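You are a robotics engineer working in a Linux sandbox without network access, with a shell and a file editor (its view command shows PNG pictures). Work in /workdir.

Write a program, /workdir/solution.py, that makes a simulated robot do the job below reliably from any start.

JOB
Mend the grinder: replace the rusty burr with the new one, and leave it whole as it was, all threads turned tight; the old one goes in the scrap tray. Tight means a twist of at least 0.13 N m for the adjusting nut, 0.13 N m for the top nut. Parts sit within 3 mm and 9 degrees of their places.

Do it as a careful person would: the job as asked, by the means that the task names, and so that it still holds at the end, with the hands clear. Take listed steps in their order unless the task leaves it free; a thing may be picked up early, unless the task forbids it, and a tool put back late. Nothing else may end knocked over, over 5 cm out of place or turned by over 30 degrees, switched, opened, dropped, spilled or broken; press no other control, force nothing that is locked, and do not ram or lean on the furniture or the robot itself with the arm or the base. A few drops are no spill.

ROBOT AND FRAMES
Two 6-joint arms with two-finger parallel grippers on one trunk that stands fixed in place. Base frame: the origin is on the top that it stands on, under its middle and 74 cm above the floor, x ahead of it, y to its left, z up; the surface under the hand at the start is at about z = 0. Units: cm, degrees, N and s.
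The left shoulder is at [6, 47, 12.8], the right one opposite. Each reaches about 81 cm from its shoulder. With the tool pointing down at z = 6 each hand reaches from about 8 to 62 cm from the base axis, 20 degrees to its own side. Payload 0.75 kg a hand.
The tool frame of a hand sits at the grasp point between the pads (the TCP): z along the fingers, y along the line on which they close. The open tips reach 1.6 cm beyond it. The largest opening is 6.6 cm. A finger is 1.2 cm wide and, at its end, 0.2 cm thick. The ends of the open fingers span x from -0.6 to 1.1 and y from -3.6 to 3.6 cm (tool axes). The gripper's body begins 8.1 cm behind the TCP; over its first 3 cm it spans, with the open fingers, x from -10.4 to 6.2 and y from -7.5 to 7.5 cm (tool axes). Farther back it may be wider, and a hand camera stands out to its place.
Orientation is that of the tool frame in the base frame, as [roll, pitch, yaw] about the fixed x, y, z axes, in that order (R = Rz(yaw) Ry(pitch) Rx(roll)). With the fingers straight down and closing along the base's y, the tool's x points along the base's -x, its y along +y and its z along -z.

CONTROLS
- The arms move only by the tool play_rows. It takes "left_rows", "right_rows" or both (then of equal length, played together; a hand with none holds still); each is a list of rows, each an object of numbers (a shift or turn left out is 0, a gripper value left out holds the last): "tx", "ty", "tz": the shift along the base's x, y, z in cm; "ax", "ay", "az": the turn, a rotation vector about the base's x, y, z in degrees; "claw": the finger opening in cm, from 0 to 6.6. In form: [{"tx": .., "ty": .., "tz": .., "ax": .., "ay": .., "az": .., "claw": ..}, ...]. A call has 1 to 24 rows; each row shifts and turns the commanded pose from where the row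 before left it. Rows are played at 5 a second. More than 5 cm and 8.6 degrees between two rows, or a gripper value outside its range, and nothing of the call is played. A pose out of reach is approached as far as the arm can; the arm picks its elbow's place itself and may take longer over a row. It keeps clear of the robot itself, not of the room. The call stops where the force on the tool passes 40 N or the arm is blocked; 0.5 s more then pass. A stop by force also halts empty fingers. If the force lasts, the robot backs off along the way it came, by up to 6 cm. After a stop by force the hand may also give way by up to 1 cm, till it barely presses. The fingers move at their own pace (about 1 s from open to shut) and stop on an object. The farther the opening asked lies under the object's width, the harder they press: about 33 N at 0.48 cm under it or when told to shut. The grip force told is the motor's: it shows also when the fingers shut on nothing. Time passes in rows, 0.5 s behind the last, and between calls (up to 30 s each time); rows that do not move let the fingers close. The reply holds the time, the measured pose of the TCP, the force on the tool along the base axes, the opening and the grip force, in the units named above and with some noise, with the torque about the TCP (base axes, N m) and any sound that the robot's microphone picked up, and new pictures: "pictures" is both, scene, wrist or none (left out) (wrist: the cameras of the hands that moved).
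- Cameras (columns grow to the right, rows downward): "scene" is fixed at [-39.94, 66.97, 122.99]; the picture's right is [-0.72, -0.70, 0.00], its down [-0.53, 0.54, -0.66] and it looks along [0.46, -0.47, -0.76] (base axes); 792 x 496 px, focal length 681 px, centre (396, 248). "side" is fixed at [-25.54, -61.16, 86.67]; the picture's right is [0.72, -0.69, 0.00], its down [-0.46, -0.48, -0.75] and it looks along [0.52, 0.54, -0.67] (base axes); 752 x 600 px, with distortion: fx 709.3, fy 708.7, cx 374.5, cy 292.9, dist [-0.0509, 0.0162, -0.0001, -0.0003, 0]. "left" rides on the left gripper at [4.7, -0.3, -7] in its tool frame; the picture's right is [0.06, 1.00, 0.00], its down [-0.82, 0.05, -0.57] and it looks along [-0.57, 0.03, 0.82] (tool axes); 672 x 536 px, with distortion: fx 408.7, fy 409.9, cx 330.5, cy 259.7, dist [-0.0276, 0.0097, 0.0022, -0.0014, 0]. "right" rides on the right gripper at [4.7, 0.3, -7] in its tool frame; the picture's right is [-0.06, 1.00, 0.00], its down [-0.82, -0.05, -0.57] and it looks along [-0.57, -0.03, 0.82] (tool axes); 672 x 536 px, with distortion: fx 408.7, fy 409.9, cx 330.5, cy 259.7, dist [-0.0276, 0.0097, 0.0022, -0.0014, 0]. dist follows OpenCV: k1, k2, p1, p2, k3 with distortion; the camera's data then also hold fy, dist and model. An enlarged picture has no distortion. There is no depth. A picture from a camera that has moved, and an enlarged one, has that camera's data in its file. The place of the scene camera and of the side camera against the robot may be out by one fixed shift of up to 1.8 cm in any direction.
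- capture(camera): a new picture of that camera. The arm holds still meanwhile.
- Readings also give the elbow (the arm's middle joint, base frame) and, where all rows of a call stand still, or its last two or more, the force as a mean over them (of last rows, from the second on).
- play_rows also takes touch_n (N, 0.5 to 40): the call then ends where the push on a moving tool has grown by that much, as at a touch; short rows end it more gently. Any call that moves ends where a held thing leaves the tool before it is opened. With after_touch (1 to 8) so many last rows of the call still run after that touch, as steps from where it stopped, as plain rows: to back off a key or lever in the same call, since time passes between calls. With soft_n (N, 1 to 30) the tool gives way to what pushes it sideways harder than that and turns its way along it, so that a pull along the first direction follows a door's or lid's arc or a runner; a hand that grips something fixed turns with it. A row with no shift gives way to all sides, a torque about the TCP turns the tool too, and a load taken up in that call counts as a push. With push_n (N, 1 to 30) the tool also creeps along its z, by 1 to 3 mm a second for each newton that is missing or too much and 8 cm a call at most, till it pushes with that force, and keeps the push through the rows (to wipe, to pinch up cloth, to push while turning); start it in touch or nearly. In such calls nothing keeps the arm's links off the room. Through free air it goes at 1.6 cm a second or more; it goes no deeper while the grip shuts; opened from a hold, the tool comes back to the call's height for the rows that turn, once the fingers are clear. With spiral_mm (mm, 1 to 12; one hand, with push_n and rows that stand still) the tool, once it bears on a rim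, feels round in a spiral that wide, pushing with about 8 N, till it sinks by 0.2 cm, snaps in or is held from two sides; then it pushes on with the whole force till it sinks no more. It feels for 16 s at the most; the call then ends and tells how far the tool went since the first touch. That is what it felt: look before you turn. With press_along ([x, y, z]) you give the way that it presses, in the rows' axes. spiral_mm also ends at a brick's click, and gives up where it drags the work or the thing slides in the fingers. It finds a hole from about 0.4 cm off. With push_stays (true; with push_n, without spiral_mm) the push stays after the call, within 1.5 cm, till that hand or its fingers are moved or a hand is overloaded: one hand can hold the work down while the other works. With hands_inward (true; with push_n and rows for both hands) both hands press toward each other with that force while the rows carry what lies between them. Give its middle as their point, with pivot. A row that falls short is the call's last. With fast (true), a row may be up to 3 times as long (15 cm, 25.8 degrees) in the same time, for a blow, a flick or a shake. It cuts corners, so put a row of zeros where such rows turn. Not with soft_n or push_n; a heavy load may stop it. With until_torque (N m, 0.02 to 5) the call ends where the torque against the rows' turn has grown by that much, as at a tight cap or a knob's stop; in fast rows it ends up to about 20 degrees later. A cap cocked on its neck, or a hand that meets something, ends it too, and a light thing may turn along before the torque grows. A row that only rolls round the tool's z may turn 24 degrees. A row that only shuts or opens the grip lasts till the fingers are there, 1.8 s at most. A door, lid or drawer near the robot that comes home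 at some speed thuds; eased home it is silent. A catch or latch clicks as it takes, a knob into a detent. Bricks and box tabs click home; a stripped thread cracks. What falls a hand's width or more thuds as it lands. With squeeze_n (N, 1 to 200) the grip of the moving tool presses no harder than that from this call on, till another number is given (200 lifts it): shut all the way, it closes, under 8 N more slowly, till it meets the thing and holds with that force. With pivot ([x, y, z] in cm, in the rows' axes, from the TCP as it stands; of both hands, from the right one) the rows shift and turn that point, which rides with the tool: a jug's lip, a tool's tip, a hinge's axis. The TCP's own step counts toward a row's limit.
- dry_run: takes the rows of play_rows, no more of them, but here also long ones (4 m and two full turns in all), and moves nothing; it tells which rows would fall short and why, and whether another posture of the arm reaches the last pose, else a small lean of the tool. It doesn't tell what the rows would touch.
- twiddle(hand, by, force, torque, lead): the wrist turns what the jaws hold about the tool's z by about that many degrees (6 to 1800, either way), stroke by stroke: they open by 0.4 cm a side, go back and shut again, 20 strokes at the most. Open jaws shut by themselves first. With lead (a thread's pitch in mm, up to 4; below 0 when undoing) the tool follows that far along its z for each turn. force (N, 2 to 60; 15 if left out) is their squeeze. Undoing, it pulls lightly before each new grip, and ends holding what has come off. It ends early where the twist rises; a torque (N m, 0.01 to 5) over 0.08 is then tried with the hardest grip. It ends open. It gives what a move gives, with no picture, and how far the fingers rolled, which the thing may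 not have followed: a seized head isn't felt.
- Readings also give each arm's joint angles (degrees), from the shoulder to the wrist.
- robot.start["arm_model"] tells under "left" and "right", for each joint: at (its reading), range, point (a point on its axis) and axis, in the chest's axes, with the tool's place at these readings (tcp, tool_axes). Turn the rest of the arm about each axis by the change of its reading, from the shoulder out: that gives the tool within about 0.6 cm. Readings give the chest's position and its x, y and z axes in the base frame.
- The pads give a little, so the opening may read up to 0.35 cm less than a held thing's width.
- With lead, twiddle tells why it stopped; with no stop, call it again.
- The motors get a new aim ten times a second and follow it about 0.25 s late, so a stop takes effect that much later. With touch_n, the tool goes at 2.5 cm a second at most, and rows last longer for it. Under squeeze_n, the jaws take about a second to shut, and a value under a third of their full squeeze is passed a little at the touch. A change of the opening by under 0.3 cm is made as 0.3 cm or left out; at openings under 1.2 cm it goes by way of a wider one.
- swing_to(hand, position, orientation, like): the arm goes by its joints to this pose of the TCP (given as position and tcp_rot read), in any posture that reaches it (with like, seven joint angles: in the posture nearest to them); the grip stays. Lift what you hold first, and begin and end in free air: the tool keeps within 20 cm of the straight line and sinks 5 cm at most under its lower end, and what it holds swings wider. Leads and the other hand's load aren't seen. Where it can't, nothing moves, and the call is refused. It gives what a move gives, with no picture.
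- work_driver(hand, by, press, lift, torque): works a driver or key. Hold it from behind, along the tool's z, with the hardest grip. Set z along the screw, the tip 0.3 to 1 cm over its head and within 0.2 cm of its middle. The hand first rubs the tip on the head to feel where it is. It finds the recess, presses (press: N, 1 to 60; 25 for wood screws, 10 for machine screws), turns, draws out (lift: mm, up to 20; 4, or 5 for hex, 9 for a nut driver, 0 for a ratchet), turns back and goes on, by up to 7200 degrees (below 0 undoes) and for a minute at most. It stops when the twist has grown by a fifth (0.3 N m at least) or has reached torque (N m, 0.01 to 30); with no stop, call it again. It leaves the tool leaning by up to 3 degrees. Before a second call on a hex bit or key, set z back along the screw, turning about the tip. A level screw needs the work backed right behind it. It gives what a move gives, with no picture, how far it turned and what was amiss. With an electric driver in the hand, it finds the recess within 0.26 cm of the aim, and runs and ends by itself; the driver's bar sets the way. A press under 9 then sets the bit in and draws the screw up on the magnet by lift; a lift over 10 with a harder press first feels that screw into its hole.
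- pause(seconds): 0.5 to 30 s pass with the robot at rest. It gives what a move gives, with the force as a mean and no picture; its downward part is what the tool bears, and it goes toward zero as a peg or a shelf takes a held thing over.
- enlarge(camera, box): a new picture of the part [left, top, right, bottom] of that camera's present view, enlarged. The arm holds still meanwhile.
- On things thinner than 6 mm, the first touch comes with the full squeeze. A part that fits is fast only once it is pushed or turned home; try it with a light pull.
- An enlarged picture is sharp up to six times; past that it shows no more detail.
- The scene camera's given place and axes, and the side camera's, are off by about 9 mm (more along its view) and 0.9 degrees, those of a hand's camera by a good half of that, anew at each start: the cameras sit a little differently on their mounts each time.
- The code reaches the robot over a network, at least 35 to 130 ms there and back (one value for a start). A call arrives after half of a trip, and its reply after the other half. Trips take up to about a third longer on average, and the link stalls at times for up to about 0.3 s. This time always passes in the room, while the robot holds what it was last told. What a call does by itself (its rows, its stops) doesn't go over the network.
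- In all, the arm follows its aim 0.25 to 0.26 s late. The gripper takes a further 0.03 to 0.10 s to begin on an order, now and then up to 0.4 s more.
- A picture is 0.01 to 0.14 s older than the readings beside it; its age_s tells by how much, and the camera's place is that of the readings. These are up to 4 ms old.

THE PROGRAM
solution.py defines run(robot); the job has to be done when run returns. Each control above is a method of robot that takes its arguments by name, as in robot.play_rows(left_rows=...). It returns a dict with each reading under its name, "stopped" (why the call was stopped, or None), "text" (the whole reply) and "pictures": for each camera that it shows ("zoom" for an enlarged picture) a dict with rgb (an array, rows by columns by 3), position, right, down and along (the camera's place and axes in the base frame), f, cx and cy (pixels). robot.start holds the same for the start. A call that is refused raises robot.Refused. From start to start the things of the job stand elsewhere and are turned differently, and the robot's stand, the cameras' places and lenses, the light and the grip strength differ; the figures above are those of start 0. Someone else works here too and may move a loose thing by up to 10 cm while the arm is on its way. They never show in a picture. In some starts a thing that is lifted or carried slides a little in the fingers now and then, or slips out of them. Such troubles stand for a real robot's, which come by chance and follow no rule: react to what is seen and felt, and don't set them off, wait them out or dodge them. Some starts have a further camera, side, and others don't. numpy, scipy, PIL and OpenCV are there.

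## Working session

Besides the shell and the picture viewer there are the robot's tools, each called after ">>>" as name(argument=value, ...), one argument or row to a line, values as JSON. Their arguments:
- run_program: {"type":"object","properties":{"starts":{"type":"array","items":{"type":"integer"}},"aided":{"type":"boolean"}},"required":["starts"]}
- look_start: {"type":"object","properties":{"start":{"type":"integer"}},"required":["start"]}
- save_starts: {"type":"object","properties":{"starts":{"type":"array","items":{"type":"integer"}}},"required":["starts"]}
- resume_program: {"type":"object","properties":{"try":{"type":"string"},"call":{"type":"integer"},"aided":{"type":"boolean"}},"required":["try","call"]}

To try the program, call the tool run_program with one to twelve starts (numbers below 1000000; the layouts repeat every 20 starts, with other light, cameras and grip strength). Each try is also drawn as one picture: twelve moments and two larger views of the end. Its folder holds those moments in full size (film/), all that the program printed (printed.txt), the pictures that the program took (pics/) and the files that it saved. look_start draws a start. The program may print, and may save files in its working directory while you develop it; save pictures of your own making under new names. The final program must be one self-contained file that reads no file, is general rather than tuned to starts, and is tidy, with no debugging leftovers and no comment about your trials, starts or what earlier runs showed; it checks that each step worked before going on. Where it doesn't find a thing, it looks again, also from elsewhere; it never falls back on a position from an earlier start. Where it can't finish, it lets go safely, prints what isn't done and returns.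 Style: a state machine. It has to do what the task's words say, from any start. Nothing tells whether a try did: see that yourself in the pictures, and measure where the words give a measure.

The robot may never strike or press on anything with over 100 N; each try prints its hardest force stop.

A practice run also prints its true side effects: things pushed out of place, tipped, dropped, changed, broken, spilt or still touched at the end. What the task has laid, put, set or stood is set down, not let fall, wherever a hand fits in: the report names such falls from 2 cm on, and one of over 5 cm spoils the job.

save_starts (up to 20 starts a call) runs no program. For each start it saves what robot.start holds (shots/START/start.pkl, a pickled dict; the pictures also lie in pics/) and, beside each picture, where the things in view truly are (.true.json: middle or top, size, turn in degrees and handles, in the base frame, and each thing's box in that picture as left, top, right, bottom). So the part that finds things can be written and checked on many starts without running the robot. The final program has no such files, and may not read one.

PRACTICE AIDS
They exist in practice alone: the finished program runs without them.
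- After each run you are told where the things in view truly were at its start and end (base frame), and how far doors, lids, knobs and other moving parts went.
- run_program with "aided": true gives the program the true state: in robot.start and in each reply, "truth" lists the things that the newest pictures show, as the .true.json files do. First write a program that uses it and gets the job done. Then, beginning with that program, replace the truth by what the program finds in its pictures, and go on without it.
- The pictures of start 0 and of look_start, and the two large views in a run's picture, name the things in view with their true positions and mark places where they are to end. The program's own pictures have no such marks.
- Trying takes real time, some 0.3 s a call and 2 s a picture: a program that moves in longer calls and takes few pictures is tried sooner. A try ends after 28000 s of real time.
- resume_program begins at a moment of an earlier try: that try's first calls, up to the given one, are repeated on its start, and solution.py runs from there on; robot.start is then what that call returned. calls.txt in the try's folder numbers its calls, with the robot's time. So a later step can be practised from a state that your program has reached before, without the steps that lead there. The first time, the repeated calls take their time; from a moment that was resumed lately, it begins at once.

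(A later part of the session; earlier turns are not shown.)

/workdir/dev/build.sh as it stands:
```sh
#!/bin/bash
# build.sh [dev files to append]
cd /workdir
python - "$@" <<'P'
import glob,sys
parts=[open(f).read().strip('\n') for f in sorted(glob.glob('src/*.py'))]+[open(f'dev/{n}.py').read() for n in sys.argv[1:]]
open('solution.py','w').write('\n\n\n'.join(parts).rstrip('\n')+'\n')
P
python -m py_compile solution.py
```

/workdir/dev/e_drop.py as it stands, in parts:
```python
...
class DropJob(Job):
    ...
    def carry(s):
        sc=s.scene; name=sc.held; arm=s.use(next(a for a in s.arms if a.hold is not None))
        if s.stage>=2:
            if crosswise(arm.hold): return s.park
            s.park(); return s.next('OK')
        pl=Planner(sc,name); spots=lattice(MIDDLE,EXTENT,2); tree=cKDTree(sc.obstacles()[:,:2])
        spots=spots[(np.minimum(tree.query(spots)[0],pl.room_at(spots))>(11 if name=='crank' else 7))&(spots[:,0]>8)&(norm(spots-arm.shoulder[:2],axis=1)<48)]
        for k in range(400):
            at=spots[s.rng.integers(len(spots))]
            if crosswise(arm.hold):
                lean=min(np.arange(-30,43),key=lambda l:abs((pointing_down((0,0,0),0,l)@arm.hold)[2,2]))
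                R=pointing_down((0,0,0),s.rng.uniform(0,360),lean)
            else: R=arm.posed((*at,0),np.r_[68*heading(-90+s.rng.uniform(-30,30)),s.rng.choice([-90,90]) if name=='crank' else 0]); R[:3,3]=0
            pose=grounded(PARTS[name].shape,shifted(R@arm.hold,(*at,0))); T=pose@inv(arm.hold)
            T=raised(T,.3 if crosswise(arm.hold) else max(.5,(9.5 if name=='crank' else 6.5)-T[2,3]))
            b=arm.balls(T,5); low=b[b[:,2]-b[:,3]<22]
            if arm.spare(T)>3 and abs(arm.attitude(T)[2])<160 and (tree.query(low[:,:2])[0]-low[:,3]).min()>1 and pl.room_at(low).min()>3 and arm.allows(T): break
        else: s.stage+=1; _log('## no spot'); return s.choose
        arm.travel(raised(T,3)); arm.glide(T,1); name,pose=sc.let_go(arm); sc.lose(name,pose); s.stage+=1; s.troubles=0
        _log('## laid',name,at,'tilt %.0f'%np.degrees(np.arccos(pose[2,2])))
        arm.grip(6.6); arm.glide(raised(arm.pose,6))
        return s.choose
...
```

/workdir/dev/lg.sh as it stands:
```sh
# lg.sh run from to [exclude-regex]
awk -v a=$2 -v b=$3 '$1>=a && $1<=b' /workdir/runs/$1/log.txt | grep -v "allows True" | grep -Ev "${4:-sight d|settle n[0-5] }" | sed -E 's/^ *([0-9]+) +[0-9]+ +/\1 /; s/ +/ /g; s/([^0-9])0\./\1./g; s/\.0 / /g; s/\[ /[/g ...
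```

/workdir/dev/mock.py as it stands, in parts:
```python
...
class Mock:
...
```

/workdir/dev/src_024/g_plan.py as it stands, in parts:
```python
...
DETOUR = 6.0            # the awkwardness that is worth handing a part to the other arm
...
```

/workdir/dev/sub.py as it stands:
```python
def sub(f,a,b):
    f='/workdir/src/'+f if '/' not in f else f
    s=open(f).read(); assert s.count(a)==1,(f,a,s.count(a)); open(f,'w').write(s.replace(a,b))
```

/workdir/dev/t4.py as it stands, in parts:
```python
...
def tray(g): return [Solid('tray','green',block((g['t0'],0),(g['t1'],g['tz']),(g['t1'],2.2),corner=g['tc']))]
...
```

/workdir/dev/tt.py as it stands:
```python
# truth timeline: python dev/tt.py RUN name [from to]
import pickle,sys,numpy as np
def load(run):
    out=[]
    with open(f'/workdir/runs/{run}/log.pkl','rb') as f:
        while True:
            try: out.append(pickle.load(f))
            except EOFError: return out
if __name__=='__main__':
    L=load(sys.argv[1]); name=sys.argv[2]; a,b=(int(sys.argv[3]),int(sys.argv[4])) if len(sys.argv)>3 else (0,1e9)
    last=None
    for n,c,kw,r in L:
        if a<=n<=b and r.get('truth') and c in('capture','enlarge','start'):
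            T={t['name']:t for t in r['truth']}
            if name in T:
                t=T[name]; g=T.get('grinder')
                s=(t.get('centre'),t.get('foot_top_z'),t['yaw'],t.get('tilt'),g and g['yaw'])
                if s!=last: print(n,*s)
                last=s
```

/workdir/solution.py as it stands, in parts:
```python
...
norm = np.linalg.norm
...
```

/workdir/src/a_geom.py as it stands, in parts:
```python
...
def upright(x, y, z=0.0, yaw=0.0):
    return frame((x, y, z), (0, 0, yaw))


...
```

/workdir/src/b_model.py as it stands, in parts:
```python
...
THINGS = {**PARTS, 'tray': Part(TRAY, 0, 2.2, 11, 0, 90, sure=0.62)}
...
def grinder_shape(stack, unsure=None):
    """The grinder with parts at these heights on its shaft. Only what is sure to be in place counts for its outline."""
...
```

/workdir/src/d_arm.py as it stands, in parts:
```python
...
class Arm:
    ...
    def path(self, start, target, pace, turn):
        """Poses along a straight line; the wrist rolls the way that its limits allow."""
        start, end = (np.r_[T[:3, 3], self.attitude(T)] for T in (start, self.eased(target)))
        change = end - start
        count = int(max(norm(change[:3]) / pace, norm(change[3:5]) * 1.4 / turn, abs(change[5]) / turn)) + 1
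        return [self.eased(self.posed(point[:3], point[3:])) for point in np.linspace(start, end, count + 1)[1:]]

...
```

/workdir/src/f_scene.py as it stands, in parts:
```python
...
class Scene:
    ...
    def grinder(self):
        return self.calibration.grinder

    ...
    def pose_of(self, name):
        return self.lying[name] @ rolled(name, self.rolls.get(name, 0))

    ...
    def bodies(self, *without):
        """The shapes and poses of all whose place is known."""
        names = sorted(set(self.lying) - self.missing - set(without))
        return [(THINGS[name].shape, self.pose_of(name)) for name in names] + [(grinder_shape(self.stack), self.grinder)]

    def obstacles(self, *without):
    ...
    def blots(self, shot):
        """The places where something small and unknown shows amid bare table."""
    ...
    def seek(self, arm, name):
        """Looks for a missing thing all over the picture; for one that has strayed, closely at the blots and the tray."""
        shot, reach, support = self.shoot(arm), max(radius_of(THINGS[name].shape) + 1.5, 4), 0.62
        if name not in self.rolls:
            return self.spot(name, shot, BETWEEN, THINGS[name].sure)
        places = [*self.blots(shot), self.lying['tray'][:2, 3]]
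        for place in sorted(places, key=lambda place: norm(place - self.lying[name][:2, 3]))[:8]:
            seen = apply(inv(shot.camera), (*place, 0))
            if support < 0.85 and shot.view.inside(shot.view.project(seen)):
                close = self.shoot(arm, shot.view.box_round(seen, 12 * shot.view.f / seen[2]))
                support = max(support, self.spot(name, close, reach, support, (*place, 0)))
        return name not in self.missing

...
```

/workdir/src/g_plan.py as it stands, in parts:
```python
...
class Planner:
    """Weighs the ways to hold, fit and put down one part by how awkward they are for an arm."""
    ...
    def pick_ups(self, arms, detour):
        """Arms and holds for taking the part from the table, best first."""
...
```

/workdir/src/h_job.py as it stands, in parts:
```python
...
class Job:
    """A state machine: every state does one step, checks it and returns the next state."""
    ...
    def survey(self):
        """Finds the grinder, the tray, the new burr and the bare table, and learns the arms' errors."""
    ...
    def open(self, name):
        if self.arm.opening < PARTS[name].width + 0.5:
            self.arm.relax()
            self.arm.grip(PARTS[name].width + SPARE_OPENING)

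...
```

```bash
cd /workdir && python - <<'P'
import sys; sys.path.insert(0,'dev')
from sub import sub
sub('f_scene.py',"""        return [(THINGS[name].shape, self.pose_of(name)) for name in names] + [(grinder_shape(self.stack), self.grinder)]
""","""        loose = [(THINGS[name].shape, self.pose_of(name)) for name in names]
        return [*loose, (grinder_shape(self.stack), self.grinder)]
""")
sub('f_scene.py',"for one that has strayed, closely at the blots and the tray.","for one that has strayed, closely at blots and the tray.")
P
cat > dev/t19.py <<'P'
import sys; sys.argv=['x',sys.argv[1]]
exec(open('/workdir/dev/mock.py').read().split("if __name__")[0])
M=Mock(int(sys.argv[1])); J=Job(M); J.survey(); sc=J.scene; print(sc.grinder[:2,3])
for x in (42,34,26,18,10):
    row=[]
    for y in (45,36,27,18,9,0,-9,-18,-27,-36):
        n=0
        for yaw in range(0,360,40):
            sc.lying['burr']=upright(x,y,0,yaw); sc.rolls['burr']=98
            if yaw==0: pl=Planner(sc,'burr')
            n+=bool(pl.pick_ups(J.arms,DETOUR))
        row.append(n)
    print(x,row)
P
python dev/t19.py 3
```

```text
[27.42 10.96]
42 [9, 9, 9, 9, 9, 9, 9, 9, 9, 9]
34 [9, 9, 9, 3, 1, 7, 0, 6, 9, 9]
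26 [9, 9, 9, 1, 0, 1, 0, 9, 9, 9]
18 [5, 9, 9, 6, 2, 8, 9, 9, 9, 9]
10 [0, 4, 9, 9, 9, 7, 9, 9, 9, 5]
```

```bash
cd /workdir && python - <<'P'
import sys; sys.path.insert(0,'dev')
from sub import sub
sub('f_scene.py',"""        places = [*self.blots(shot), self.lying['tray'][:2, 3]]
        for place in sorted(places, key=lambda place: norm(place - self.lying[name][:2, 3]))[:8]:
""","""        last, tray = self.lying[name][:2, 3], self.lying['tray'][:2, 3]
        places = self.blots(shot) + [tray] * bool(norm(tray - last) < 15)
        for place in sorted(places, key=lambda place: norm(place - last))[:8]:
""")
P
sed -i 's/lattice(MIDDLE,EXTENT,2)/lattice(MIDDLE,40,2)/' dev/e_drop.py; bash dev/build.sh rec trace e_drop && cat > dev/t20.py <<'P'
# run the built solution.py on the mock
import sys; n=int(sys.argv[1])
exec(open('/workdir/dev/mock.py').read().split("if __name__")[0])
os.makedirs('/tmp/mk',exist_ok=True); os.chdir('/tmp/mk'); os.system('rm -f log.pkl')
ns={}; exec(open('/workdir/solution.py').read(),ns); ns['run'](Mock(n))
P
timeout 560 python dev/t20.py 4 | tail -20; grep "##" /tmp/mk/log.txt
```

```text
Trouble: there is no room for the burr.
   tipped top nut 68 tool tilt 68
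   tipped top nut 90 tool tilt 21
   tipped top nut 18 tool tilt 42
   tipped crank 68 tool tilt 68
   tipped crank 90 tool tilt 13
   tipped crank 33 tool tilt 42
[('burr', 'OK'), ('top nut', 'OK'), ('crank', 'OK')]
 129   62 ## no spot
 212   62 ## no spot
 272  105 ## OK burr 
 353  222 ## laid top nut [24. 30.] tilt 68
 379  253 ## laid top nut [20. 30.] tilt 90
 455  326 ## OK top nut 
 488  357 ## laid crank [12. 26.] tilt 68
 515  395 ## laid crank [12. 26.] tilt 90
 592  474 ## OK crank 
```

```bash
cd /workdir && sed -i "s/^        if s.stage>=2:/        if arm.pose[2,3]<20: arm.glide(raised(arm.pose,TRAVEL-arm.pose[2,3]))\n        if s.stage>=2:/" dev/e_drop.py && bash dev/build.sh rec trace e_drop
```

```text
(no output)
```

>>> run_program(
  starts=[105,106,111,112,115,116],
  aided=true,
)

```text
start 105: the program crashed; ended at 610 s after 459 calls; force stops 0; side effects: boxmill crank is still touched; picture: runs/025_start105/film.png
truly, at the start (base frame, cm): grinder middle [21.6, 11.5, 9.3], turned -104.0 degrees; burr middle [17.2, -12.3, 1.8], turned 40.0 degrees; hopper cover middle [21.9, 11.5, 12.2], turned -104.0 degrees; locking collar middle [21.9, 11.5, 15.5], turned -104.0 degrees; grinder crank middle [20.9, 7.4, 17.9], turned -104.0 degrees; adjusting nut middle [21.9, 11.5, 14.6], turned -104.0 degrees; top nut middle [21.9, 11.5, 18.4], turned -104.0 degrees; boxmill scrap top [27.9, -11.3, 0.4], turned -88.0 degrees; leaflet middle [52.0, 25.3, 13.3], turned -98.0 degrees
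truly, at the end (base frame, cm): grinder middle [21.7, 11.6, 9.3], turned -104.0 degrees; burr middle [30.3, 26.0, 1.8], turned 180.0 degrees; hopper cover middle [21.9, 11.5, 12.2], turned -104.0 degrees; locking collar middle [21.9, 11.5, 15.6], turned -104.0 degrees; grinder crank middle [20.8, 7.2, 21.1], turned -104.0 degrees; adjusting nut middle [21.9, 11.5, 14.6], turned -104.0 degrees; top nut middle [6.1, 15.9, 1.0], turned -140.0 degrees; boxmill scrap top [27.9, -11.3, 0.4], turned -88.0 degrees; scrap tray middle [27.9, -11.3, 1.1], turned -88.0 degrees; leaflet middle [55.4, 24.7, 13.3], turned -106.0 degrees
Trouble: no hand can get at the burr.
Trouble: no hand can get at the burr.
Trouble: the burr is not where it was.
Trouble: the left arm did not get through (out of reach).
Traceback (most recent call last):
  File "solution.py", line 1870, in run
    _T.f=open('log.txt','w'); _T.job=DropJob(Rec(robot)); _T.job.run()
                                                          ~~~~~~~~~~^^
  File "solution.py", line 1339, in run
    state = state()
  File "solution.py", line 1855, in carry
    at=spots[s.rng.integers(len(spots))]
             ~~~~~~~~~~~~~~^^^^^^^^^^^^
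  File "numpy/random/_generator.pyx", line 677, in numpy.random._generator.Generator.integers
  File "numpy/random/_bounded_integers.pyx", line 1334, in numpy.random._bounded_integers._rand_int64
ValueError: high <= 0

start 106: the program ran to its end; ended at 272 s after 186 calls; force stops 0; side effects: none; picture: runs/025_start106/film.png
truly, at the start (base frame, cm): grinder middle [26.0, 5.3, 9.3], turned -78.0 degrees; burr middle [19.4, -29.6, 1.8], turned 109.0 degrees; hopper cover middle [26.3, 5.4, 12.2], turned -78.0 degrees; locking collar middle [26.3, 5.4, 15.5], turned -78.0 degrees; grinder crank middle [27.2, 1.2, 17.9], turned -78.0 degrees; adjusting nut middle [26.3, 5.4, 14.6], turned -78.0 degrees; top nut middle [26.3, 5.4, 18.4], turned -78.0 degrees; boxmill scrap top [31.4, -12.1, 0.4], turned -166.0 degrees; scrap tray middle [31.4, -12.1, 1.1], turned -166.0 degrees; leaflet middle [54.7, 21.2, 13.3], turned -86.0 degrees
truly, at the end (base frame, cm): grinder middle [26.0, 5.3, 9.3], turned -78.0 degrees; burr middle [11.3, -29.0, 1.5], turned -33.0 degrees; hopper cover middle [26.3, 5.4, 12.2], turned -78.0 degrees; locking collar middle [26.3, 5.4, 15.5], turned -78.0 degrees; grinder crank middle [27.2, 1.2, 17.9], turned -78.0 degrees; adjusting nut middle [26.3, 5.4, 14.6], turned -78.0 degrees; top nut middle [26.3, 5.4, 18.4], turned -78.0 degrees; boxmill scrap top [31.4, -12.1, 0.4], turned -166.0 degrees; scrap tray middle [31.4, -12.1, 1.1], turned -166.0 degrees; leaflet middle [54.7, 21.2, 13.3], turned -86.0 degrees
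Trouble: no hand can get at the burr.
Trouble: the right arm did not get through (out of reach).
Trouble: the right arm did not get through (out of reach).
Trouble: the right arm did not get through (out of reach).
Trouble: the right arm did not get through (out of reach).
Trouble: the right arm did not get through (out of reach).
Trouble: the right arm did not get through (out of reach).
Trouble: the right arm did not get through (out of reach).
Trouble: the right arm did not get through (out of reach).
Trouble: the right arm did not get through (out of reach).
Trouble: the right arm did not get through (out of reach).
Trouble: the right arm did not get through (out of reach).
Trouble: the right arm did not get through (out of reach).
Trouble: the right arm did not get through (out of reach).
Trouble: the right arm did not get through (out of reach).
Trouble: the right arm did not get through (out of reach).
Trouble: the right arm did not get through (out of reach).
Trouble: the right arm did not get through (out of reach).
Trouble: the right arm did not get through (out of reach).
Trouble: the right arm did not get through (out of reach).
Trouble: the right arm did not get through (out of reach).
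Trouble: the right arm did not get through (out of reach).
Not done: the burr is not on the grinder; the rusty burr is not seen in the tray.

start 111: the program ran to its end; ended at 1296 s after 857 calls; force stops 15, the hardest at 63 N; side effects: none; picture: runs/025_start111/film.png
truly, at the start (base frame, cm): grinder middle [24.7, 8.1, 9.3], turned -119.0 degrees; burr middle [9.6, -7.2, 1.8], turned 134.0 degrees; hopper cover middle [24.9, 8.0, 12.2], turned -119.0 degrees; locking collar middle [24.9, 8.0, 15.5], turned -119.0 degrees; grinder crank middle [22.9, 4.3, 17.9], turned -119.0 degrees; adjusting nut middle [24.9, 8.0, 14.6], turned -119.0 degrees; top nut middle [24.9, 8.0, 18.4], turned -119.0 degrees; boxmill scrap top [30.0, -20.0, 0.4], turned -90.0 degrees; scrap tray middle [30.0, -20.0, 1.1], turned -90.0 degrees; leaflet middle [59.1, 35.5, 13.3], turned -81.0 degrees
truly, at the end (base frame, cm): grinder middle [24.6, 8.1, 9.3], turned -119.0 degrees; burr middle [28.1, 27.6, 1.5], turned 84.0 degrees; hopper cover middle [24.9, 8.0, 12.2], turned -119.0 degrees; locking collar middle [24.9, 8.0, 15.6], turned -119.0 degrees; grinder crank middle [35.1, 22.9, 2.0], turned -45.0 degrees; adjusting nut middle [24.9, 8.0, 14.6], turned -119.0 degrees; top nut middle [32.3, 31.0, 1.3], turned -109.0 degrees; boxmill scrap top [30.0, -20.0, 0.4], turned -90.0 degrees; leaflet middle [59.0, 23.9, 7.6], turned -75.0 degrees; scrap tray middle [30.0, -20.0, 1.1], turned -90.0 degrees
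 did not get through (stopped in row 6 (left hand): the force on the tool passed its limit at 45 N (the readings are from after the stop); the commanded pose is now the measured one).
Trouble: the left arm did not get through (stopped in row 6 (left hand): the force on the tool passed its limit at 44 N (the readings are from after the stop); the commanded pose is now the measured one).
Trouble: the left arm did not get through (stopped in row 6 (left hand): the force on the tool passed its limit at 40 N (the readings are from after the stop); the commanded pose is now the measured one).
Trouble: the left arm did not get through (stopped in row 7 (left hand): the force on the tool passed its limit at 54 N (the readings are from after the stop); the commanded pose is now the measured one).
Trouble: the left arm did not get through (stopped in row 7 (left hand): the force on the tool passed its limit at 63 N (the readings are from after the stop); the commanded pose is now the measured one).
Trouble: the left arm did not get through (stopped in row 7 (left hand): the force on the tool passed its limit at 48 N (the readings are from after the stop); the commanded pose is now the measured one).
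Trouble: the left arm did not get through (stopped in row 7 (left hand): the force on the tool passed its limit at 46 N (the readings are from after the stop); the commanded pose is now the measured one).
Trouble: the left arm did not get through (stopped in row 7 (left hand): the force on the tool passed its limit at 49 N (the readings are from after the stop); the commanded pose is now the measured one).
Trouble: the left arm did not get through (stopped in row 7 (left hand): the force on the tool passed its limit at 48 N (the readings are from after the stop); the commanded pose is now the measured one).
Trouble: the left arm did not get through (stopped in row 7 (left hand): the force on the tool passed its limit at 58 N (the readings are from after the stop); the commanded pose is now the measured one).
Trouble: the left arm did not get through (stopped in row 6 (left hand): the force on the tool passed its limit at 40 N (the readings are from after the stop); the commanded pose is now the measured one).
Trouble: the left arm did not get through (stopped in row 7 (left hand): the force on the tool passed its limit at 50 N (the readings are from after the stop); the commanded pose is now the measured one).
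[('burr', 'FAILED'), ('top nut', 'FAILED'), ('crank', 'OK')]

start 112: the program ran to its end; ended at 1315 s after 885 calls; force stops 3, the hardest at 54 N; side effects: none; picture: runs/025_start112/film.png
truly, at the start (base frame, cm): grinder middle [16.8, 12.5, 9.3], turned -73.0 degrees; burr middle [15.3, -5.7, 1.8], turned 127.0 degrees; hopper cover middle [17.1, 12.6, 12.2], turned -73.0 degrees; locking collar middle [17.1, 12.6, 15.5], turned -73.0 degrees; grinder crank middle [18.3, 8.5, 17.9], turned -73.0 degrees; adjusting nut middle [17.1, 12.6, 14.6], turned -73.0 degrees; top nut middle [17.1, 12.6, 18.4], turned -73.0 degrees; boxmill scrap top [28.0, -11.8, 0.4], turned 70.0 degrees; leaflet middle [50.2, 23.9, 13.3], turned -99.0 degrees
truly, at the end (base frame, cm): grinder middle [16.8, 12.5, 9.3], turned -73.0 degrees; burr middle [18.5, 42.4, 1.5], turned -3.0 degrees; hopper cover middle [17.1, 12.6, 12.2], turned -73.0 degrees; locking collar middle [17.1, 12.6, 15.6], turned -73.0 degrees; grinder crank middle [32.1, 21.9, 2.0], turned -90.0 degrees; adjusting nut middle [17.1, 12.6, 14.6], turned -73.0 degrees; top nut middle [23.4, 67.3, 1.3], turned -85.0 degrees; boxmill scrap top [28.0, -11.8, 0.4], turned 70.0 degrees; leaflet middle [63.9, 22.2, 13.3], turned -89.0 degrees; scrap tray middle [28.0, -11.8, 1.1], turned 70.0 degrees
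Trouble: no hand can get at the burr.
Trouble: the left arm did not get through (stopped in row 5 (left hand): the force on the tool passed its limit at 48 N (the readings are from after the stop); the commanded pose is now the measured one).
Trouble: the left arm did not get through (stopped in row 5 (left hand): the force on the tool passed its limit at 54 N (the readings are from after the stop); the commanded pose is now the measured one).
Trouble: the left arm did not get through (stopped in row 5 (left hand): the force on the tool passed its limit at 50 N (the readings are from after the stop); the commanded pose is now the measured one).
Trouble: the burr is not where it was.
Trouble: no hand can get at the burr.
Trouble: no hand can get at the burr.
Trouble: the burr is not where it was.
Trouble: the fingers do not get round the burr.
Trouble: the burr is not where it was.
Trouble: no hand can get at the burr.
Trouble: no hand can get at the burr.
Trouble: no hand can get at the burr.
Trouble: no hand can get at the burr.
Trouble: no hand can get at the top nut.
Trouble: no hand can get at the top nut.
Trouble: no hand can get at the top nut.
Trouble: no hand can get at the top nut.
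Trouble: no hand can get at the top nut.
Trouble: no hand can get at the top nut.
Trouble: no hand can get at the top nut.
Trouble: no hand can get at the top nut.
Trouble: no hand can get at the top nut.
[('burr', 'FAILED'), ('top nut', 'FAILED'), ('crank', 'OK')]

start 115: the program ran to its end; ended at 1964 s after 1386 calls; force stops 0; side effects: none; picture: runs/025_start115/film.png
truly, at the start (base frame, cm): grinder middle [29.6, 12.0, 9.3], turned -141.0 degrees; burr middle [22.2, -15.7, 1.8], turned 41.0 degrees; hopper cover middle [29.8, 11.7, 12.2], turned -141.0 degrees; locking collar middle [29.8, 11.7, 15.5], turned -141.0 degrees; grinder crank middle [26.5, 9.1, 17.9], turned -141.0 degrees; adjusting nut middle [29.8, 11.7, 14.6], turned -141.0 degrees; top nut middle [29.8, 11.7, 18.4], turned -141.0 degrees; boxmill scrap top [36.0, -12.2, 0.4], turned 112.0 degrees; leaflet middle [61.8, 20.2, 13.3], turned -86.0 degrees
truly, at the end (base frame, cm): grinder middle [29.6, 12.1, 9.3], turned -140.0 degrees; burr middle [41.0, -35.5, 1.5], turned 10.0 degrees; hopper cover middle [29.8, 11.9, 12.2], turned -140.0 degrees; locking collar middle [29.8, 11.9, 15.6], turned -140.0 degrees; grinder crank middle [37.3, 27.1, 2.0], turned -45.0 degrees; adjusting nut middle [29.8, 11.9, 14.6], turned -140.0 degrees; top nut middle [46.2, 29.3, 1.2], turned -155.0 degrees; boxmill scrap top [36.0, -12.2, 0.4], turned 112.0 degrees; leaflet middle [64.5, 20.3, 13.3], turned -91.0 degrees; scrap tray middle [36.0, -12.2, 1.1], turned 112.0 degrees
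Trouble: the right arm did not get through (stopped in row 6 (right hand): the held thing left the tool; the commanded pose is now the measured one).
Trouble: the burr is not where it was.
Trouble: the burr is not where it was.
Trouble: the burr is not where it was.
Trouble: the burr is not where it was.
Trouble: the burr is not where it was.
Trouble: the burr is not where it was.
Trouble: the burr is not where it was.
Trouble: the burr is not where it was.
Trouble: the burr is not where it was.
Trouble: the left arm did not get through (stopped in row 7 (left hand): the held thing left the tool; the commanded pose is now the measured one).
Trouble: the fingers do not get round the top nut.
Trouble: the fingers do not get round the top nut.
Trouble: the fingers do not get round the top nut.
Trouble: the top nut is not where it was.
Trouble: the fingers do not get round the top nut.
Trouble: no hand can get at the top nut.
Trouble: the fingers do not get round the top nut.
Trouble: the fingers do not get round the top nut.
Trouble: the fingers do not get round the top nut.
[('burr', 'FAILED'), ('top nut', 'FAILED'), ('crank', 'OK')]

start 116: the program ran to its end; ended at 1150 s after 817 calls; force stops 0; side effects: none; picture: runs/025_start116/film.png
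truly, at the start (base frame, cm): grinder middle [17.4, 5.0, 9.3], turned -145.0 degrees; burr middle [14.6, -17.8, 1.8], turned 127.0 degrees; hopper cover middle [17.6, 4.7, 12.2], turned -145.0 degrees; locking collar middle [17.6, 4.7, 15.5], turned -145.0 degrees; grinder crank middle [14.1, 2.3, 17.9], turned -145.0 degrees; adjusting nut middle [17.6, 4.7, 14.6], turned -145.0 degrees; top nut middle [17.6, 4.7, 18.4], turned -145.0 degrees; boxmill scrap top [30.0, -20.0, 0.4], turned -90.0 degrees; scrap tray middle [30.0, -20.0, 1.1], turned -90.0 degrees; leaflet middle [59.3, 26.5, 13.3], turned -89.0 degrees
truly, at the end (base frame, cm): grinder middle [17.4, 5.0, 9.3], turned -145.0 degrees; burr middle [27.8, 21.6, 1.8], turned -135.0 degrees; hopper cover middle [17.6, 4.7, 12.2], turned -145.0 degrees; locking collar middle [17.6, 4.8, 15.6], turned -145.0 degrees; grinder crank middle [37.2, 26.6, 2.0], turned -45.0 degrees; adjusting nut middle [17.6, 4.7, 14.6], turned -145.0 degrees; top nut middle [5.8, 15.7, 1.0], turned -162.0 degrees; boxmill scrap top [30.0, -20.0, 0.4], turned -90.0 degrees; leaflet middle [61.4, 26.2, 13.3], turned -85.0 degrees; scrap tray middle [30.0, -20.0, 1.1], turned -90.0 degrees
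Trouble: the right arm did not get through (out of reach).
Trouble: no hand can get at the burr.
Trouble: no hand can get at the burr.
Trouble: the burr is not where it was.
Trouble: the left arm did not get through (out of reach).
Trouble: the fingers do not get round the crank.
[('burr', 'OK'), ('top nut', 'OK'), ('crank', 'OK')]
```

View /workdir/runs/025_start111/film.png

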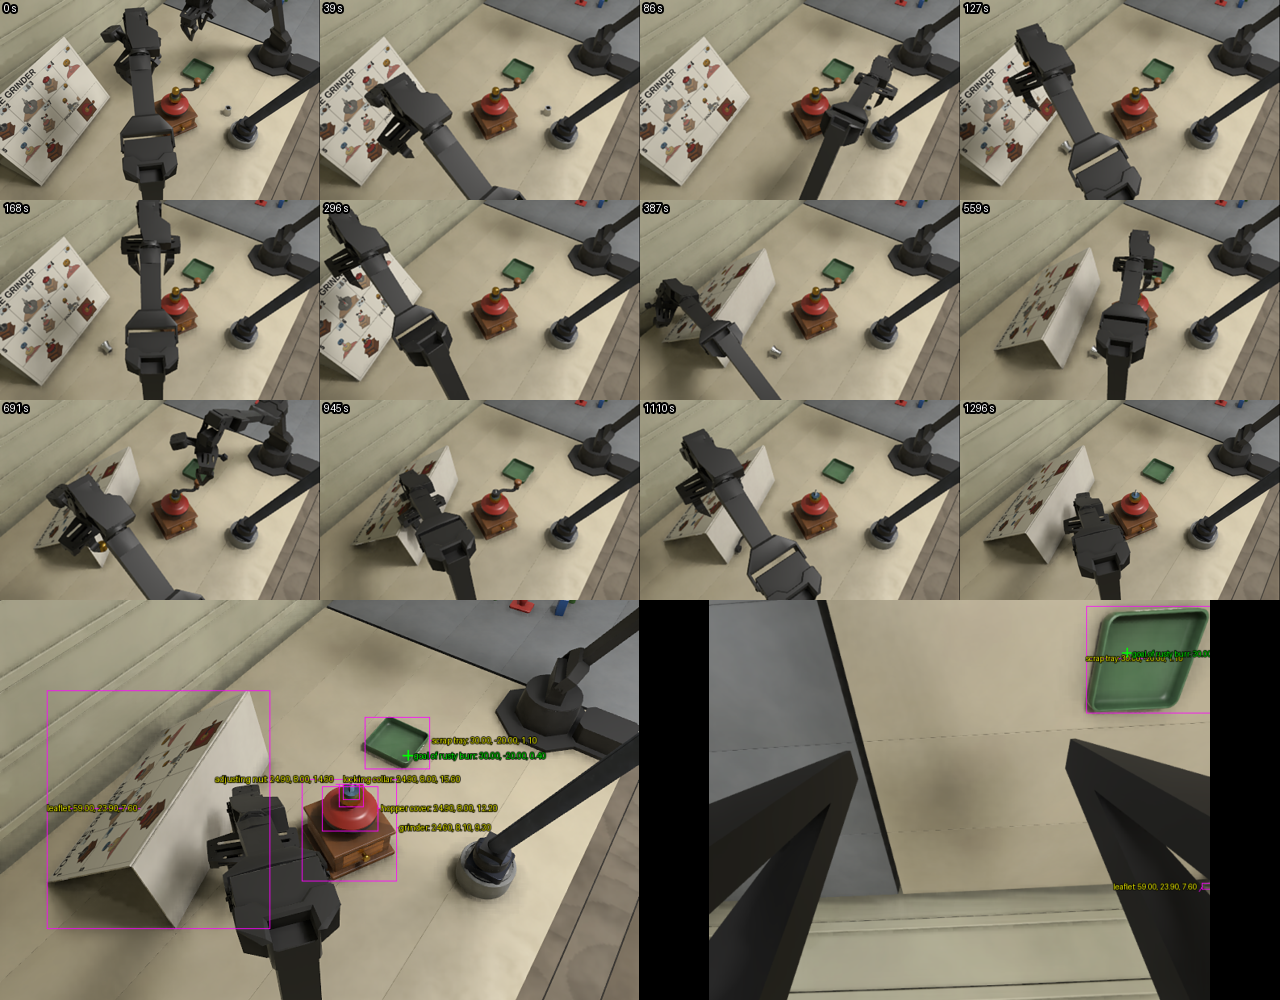

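```bash
cd /workdir && python - <<'P'
import sys; sys.path.insert(0,'dev')
from tt import load
import glob,os
for run in sorted(glob.glob('runs/02[35]_*')):
    run=os.path.basename(run); L=load(run); last=None; out=[]
    for n,c,kw,r in L:
        for t in r.get('truth') or []:
            if t['name']=='leaflet':
                s=(*t['centre'],t['yaw'])
                if last is None or max(abs(a-b) for a,b in zip(s,last))>1.1: out.append((n,s)); last=s
    print(run,out[:7])
P
```

```text
023_start0 [(0, (35.8, 32.9, 13.3, -87.0))]
023_start1 [(0, (55.3, 27.4, 13.3, -100.0))]
023_start13 [(0, (51.7, 21.3, 13.3, -78.0))]
023_start14 [(0, (52.2, 25.6, 13.3, -100.0))]
023_start4 [(0, (47.9, 35.2, 13.3, -97.0))]
023_start7 [(0, (47.4, 27.9, 13.3, -97.0))]
023_start8 [(0, (56.6, 40.6, 13.3, -81.0))]
023_start9 [(0, (46.0, 25.9, 13.3, -97.0))]
025_start105 [(0, (52.0, 25.3, 13.3, -98.0)), (152, (55.4, 24.7, 13.3, -106.0))]
025_start106 [(0, (54.7, 21.2, 13.3, -86.0))]
025_start111 [(0, (59.1, 35.5, 13.3, -81.0)), (98, (62.0, 35.7, 13.3, -77.0)), (158, (66.1, 35.7, 13.3, -89.0)), (163, (38.0, 20.1, 15.3, -77.0)), (167, (30.9, 15.9, 15.7, -73.0)), (172, (52.0, 23.6, 16.3, -72.0)), (173, (58.2, 24.9, 7.6, -77.0))]
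025_start112 [(0, (50.2, 23.9, 13.3, -99.0)), (89, (51.9, 23.3, 13.9, -97.0)), (94, (52.2, 22.8, 13.3, -94.0)), (130, (63.8, 22.2, 13.3, -89.0))]
025_start115 [(0, (61.8, 20.2, 13.3, -86.0)), (726, (63.0, 20.4, 13.3, -89.0)), (733, (64.5, 20.3, 13.3, -91.0))]
025_start116 [(0, (59.3, 26.5, 13.3, -89.0)), (675, (61.1, 26.2, 13.3, -86.0))]
```

```bash
cd /workdir && X="sight d|settle n[0-5] |hold|gauge|== recover|-- recover|take_stock"; W=150; export W; echo 105; bash dev/lg.sh 025_start105 60 160 "$X" | sed -E 's/grinder \[.*//' ; echo 111; bash dev/lg.sh 025_start111 75 175 "$X"| sed -E 's/grinder \[.*//'
```

```text
105
62 ## laid burr [34. 36.] tilt 61
64 == search top nut
69 spot burr r4 .9739368998628259 roll 0 [39.38 36.93 .08] y163 t d[-.25 -2.2 .08 68.44] T[[39.4, 37.3] z y74 t0] .97/96
69 -- search left 
69 == pick_up burr
74 spot burr r2 .9502762430939228 roll 0 [39.38 37. .09] y164 t d[.02 -.06 .01 .87] T[[39.4, 37.3] z y74 t0] .95/138
78 creep to 3.15 [.14 .18 .24] Fz 2 2 2 Fxy [.3 -.1] 
79 spot burr r2 .9430835734870316 roll 0 [39.36 37.01 .14] y164 t d[.02 -.01 .05 .28] T[[39.4, 37.3] z y74 t0] .94/176
83 close w2.42 g25 F[1.6 -.9 .2] roll -135 
85 -- pick_up left 
90 ## laid burr [34. 30.] tilt 68
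92 == search top nut
97 spot burr r4 0 roll 0 [37.13 28.88 .] y-93 t d[. . . .] T[[33.2, 29.7] z-.5 y-32 t99] .60/72
98 spot burr r4 .6729559748427673 roll 0 [29. 16.78 .06] y-69 t d[12.53 -7.44 .06 24.29] T[[33.2, 29.7] z-.5 y-32 t99] .67/50
99 spot burr r4 0 roll 0 [29. 16.78 .06] y-69 t d[. . . -.] T[[33.2, 29.7] z-.5 y-32 t99] .21/62
99 -- search left 
99 == pick_up burr
104 spot burr r2 .6153846153846158 roll 98 [27.08 15.2 .1] y157 t d[.78 -2.37 .04 -134.53] T[[33.2, 29.7] z-.5 y-32 t99] .62/109
104 -- pick_up left 
104 == pick_up burr
104 -- pick_up left Trouble('no hand can get at the burr') 
123 creep to 22.28 [.13 .69 1.66] Fz -3 -3 -2 -3 -2 -4 -2 -2 -3 -3 -2 -2 -3 -3 -2 -2 -2 Fxy [.2 -.1] 
128 == search top nut
133 spot burr r4 .7246376811594203 roll 98 [28.22 15. -.] y157 t d[-1.13 -.27 -.1 .28] T[[33.2, 29.7] z-.5 y-32 t99] .72/20
134 spot burr r4 .7641025641025642 roll 98 [28.29 15.09 -.02] y156 t d[-.02 -.1 -.01 -1.1] T[[33.2, 29.7] z-.5 y-32 t99] .76/37
134 -- search left 
134 == pick_up burr
134 -- pick_up left Trouble('no hand can get at the burr') 
140 == search top nut
145 spot burr r4 0 roll 98 [28.29 15.09 -.02] y156 t d[. . . -.] T[[33.2, 29.7] z-.5 y-32 t99] .58/77
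146 spot burr r4 0 roll 98 [28.29 15.09 -.02] y156 t d[. . . -.] T[[33.2, 29.7] z-.5 y-32 t99] .59/91
147 spot burr r4 0 roll 98 [28.29 15.09 -.02] y156 t d[. . . -.] T[[33.2, 29.7] z-.5 y-32 t99] .58/78
148 spot burr r4 .6914062500000002 roll 98 [46.62 37.97 .02] y158 t d[-7.31 -28.4 .04 2.49] T[[33.2, 29.7] z-.5 y-32 t99] .69/72
148 -- search left 
148 == pick_up burr
153 spot burr r2 0 roll 98 [46.62 37.97 .02] y158 t d[-. . . .] T[[33.2, 29.7] z-.5 y-32 t99] .21/96
153 spot burr r12 0 roll 98 [46.62 37.97 .02] y158 t d[-. . . .] T[[33.2, 29.7] z-.5 y-32 t99] .50/69
153 -- pick_up left Trouble('the burr is not where it was') 
111
76 spot burr r4 .6455696202531647 roll 98 [31.97 10.51 -.] y-126 t d[.49 -.4 -.06 92.21] T[[37.6, 32.1] z-1.1 y-85 t99] .65/23
76 -- search left 
76 == pick_up burr
76 -- pick_up left Trouble('no hand can get at the burr') 
82 == search top nut
87 spot burr r4 0 roll 98 [31.97 10.51 -.] y-126 t d[. . . -.] T[[37.6, 32.1] z-1.1 y-85 t99] .29/31
88 spot burr r4 0 roll 98 [31.97 10.51 -.] y-126 t d[. . . -.] T[[37.6, 32.1] z-1.1 y-85 t99] .56/71
93 spot burr r4 0 roll 98 [31.97 10.51 -.] y-126 t d[. . . -.] T[[37.6, 32.1] z-1.1 y-85 t99] .27/36
94 spot burr r4 .9418604651162791 roll 98 [50.8 36.23 -.04] y12 t d[-31.87 .19 -.04 137.96] T[[37.6, 32.1] z-1.1 y-85 t99] .94/32
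94 -- search left 
94 == pick_up burr
99 spot burr r2 0 roll 98 [50.8 36.23 -.04] y12 t d[-. . . .] T[[37.6, 32.1] z-1.1 y-85 t99] .32/108
99 spot burr r12 .75177304964539 roll 98 [54.93 32.61 -.04] y-77 t d[3.27 -4.41 . -88.64] T[[37.6, 32.1] z-1.1 y-85 t99] .75/92
99 -- pick_up left 
99 == pick_up burr
105 spot burr r2 0 roll 98 [54.93 32.61 -.04] y-77 t d[. . . .] T[[37.6, 32.1] z-1.1 y-85 t99] .41/111
105 spot burr r12 0 roll 98 [54.93 32.61 -.04] y-77 t d[. . . .] T[[37.6, 32.1] z-1.1 y-85 t99] .59/62
105 -- pick_up left Trouble('the burr is not where it was') 
126 creep to 21.74 [.14 1.43 1.71] Fz -2 -3 -4 -2 -3 -3 -3 -3 -3 -3 -3 -3 -3 -3 -2 -3 -2 -2 -2 Fxy [.1 -.5] 
131 == search top nut
136 spot burr r4 .653290529695024 roll 98 [61.14 25.81 -.03] y-51 t d[8.05 2.68 -.03 25.6] T[[37.6, 32.1] z-1.1 y-85 t99] .65/100
137 spot burr r4 .6786516853932584 roll 98 [61.95 39.75 -.01] y-46 t d[-10.31 9.41 .03 5.24] T[[37.6, 32.1] z-1.1 y-85 t99] .68/76
138 spot burr r4 .7170626349892009 roll 98 [61.98 39.71 -.01] y-45 t d[.05 -. . .71] T[[37.6, 32.1] z-1.1 y-85 t99] .72/72
139 spot burr r4 0 roll 98 [61.98 39.71 -.01] y-45 t d[-. . . .] T[[37.6, 32.1] z-1.1 y-85 t99] .62/64
140 spot burr r4 .8259803921568629 roll 98 [66.7 51.73 .01] y24 t d[-5.16 11.83 .02 68.58] T[[37.6, 32.1] z-1.1 y-85 t99] .83/74
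141 spot burr r4 0 roll 98 [66.7 51.73 .01] y24 t d[. -. . .] T[[37.6, 32.1] z-1.1 y-85 t99] .67/74
142 spot burr r4 0 roll 98 [66.7 51.73 .01] y24 t d[. -. . .] T[[37.6, 32.1] z-1.1 y-85 t99] .82/66
142 -- search left 
142 == pick_up burr
142 -- pick_up left Trouble('no hand can get at the burr') 
148 == search top nut
153 spot burr r4 .7188049209138838 roll 98 [71.49 44.46 .05] y-43 t d[1.48 -8.58 .04 -66.17] T[[37.6, 32.1] z-1.1 y-85 t99] .72/90
154 spot burr r4 0 roll 98 [71.49 44.46 .05] y-43 t d[-. . . -.] T[[37.6, 32.1] z-1.1 y-85 t99] .72/87
155 spot burr r4 0 roll 98 [71.49 44.46 .05] y-43 t d[-. . . -.] T[[37.6, 32.1] z-1.1 y-85 t99] .61/71
155 -- search left 
155 == pick_up burr
159 -- pick_up left Trouble('the left arm did not get through (stopped in row 6 (left hand): the force on the tool passed its limit at 41 N (the readi
169 == pick_up burr
174 spot burr r2 0 roll 98 [71.49 44.46 .05] y-43 t d[-. . . -.] T[[28.1, 27.6] z-1.2 y84 t99] .33/126
174 spot burr r12 0 roll 98 [71.49 44.46 .05] y-43 t d[-. . . -.] T[[28.1, 27.6] z-1.2 y84 t99] .52/80
174 -- pick_up left Trouble('the burr is not where it was') 
```

```bash
cd /workdir && ls && wc -l src/*.py
```

```text
__pycache__
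dev
pics
runs
shots
solution.py
src
src_old
start0
v
   87 src/a_geom.py
  151 src/b_model.py
  267 src/c_vision.py
  309 src/d_arm.py
   63 src/e_calib.py
  312 src/f_scene.py
  119 src/g_plan.py
  447 src/h_job.py
 1755 total
```

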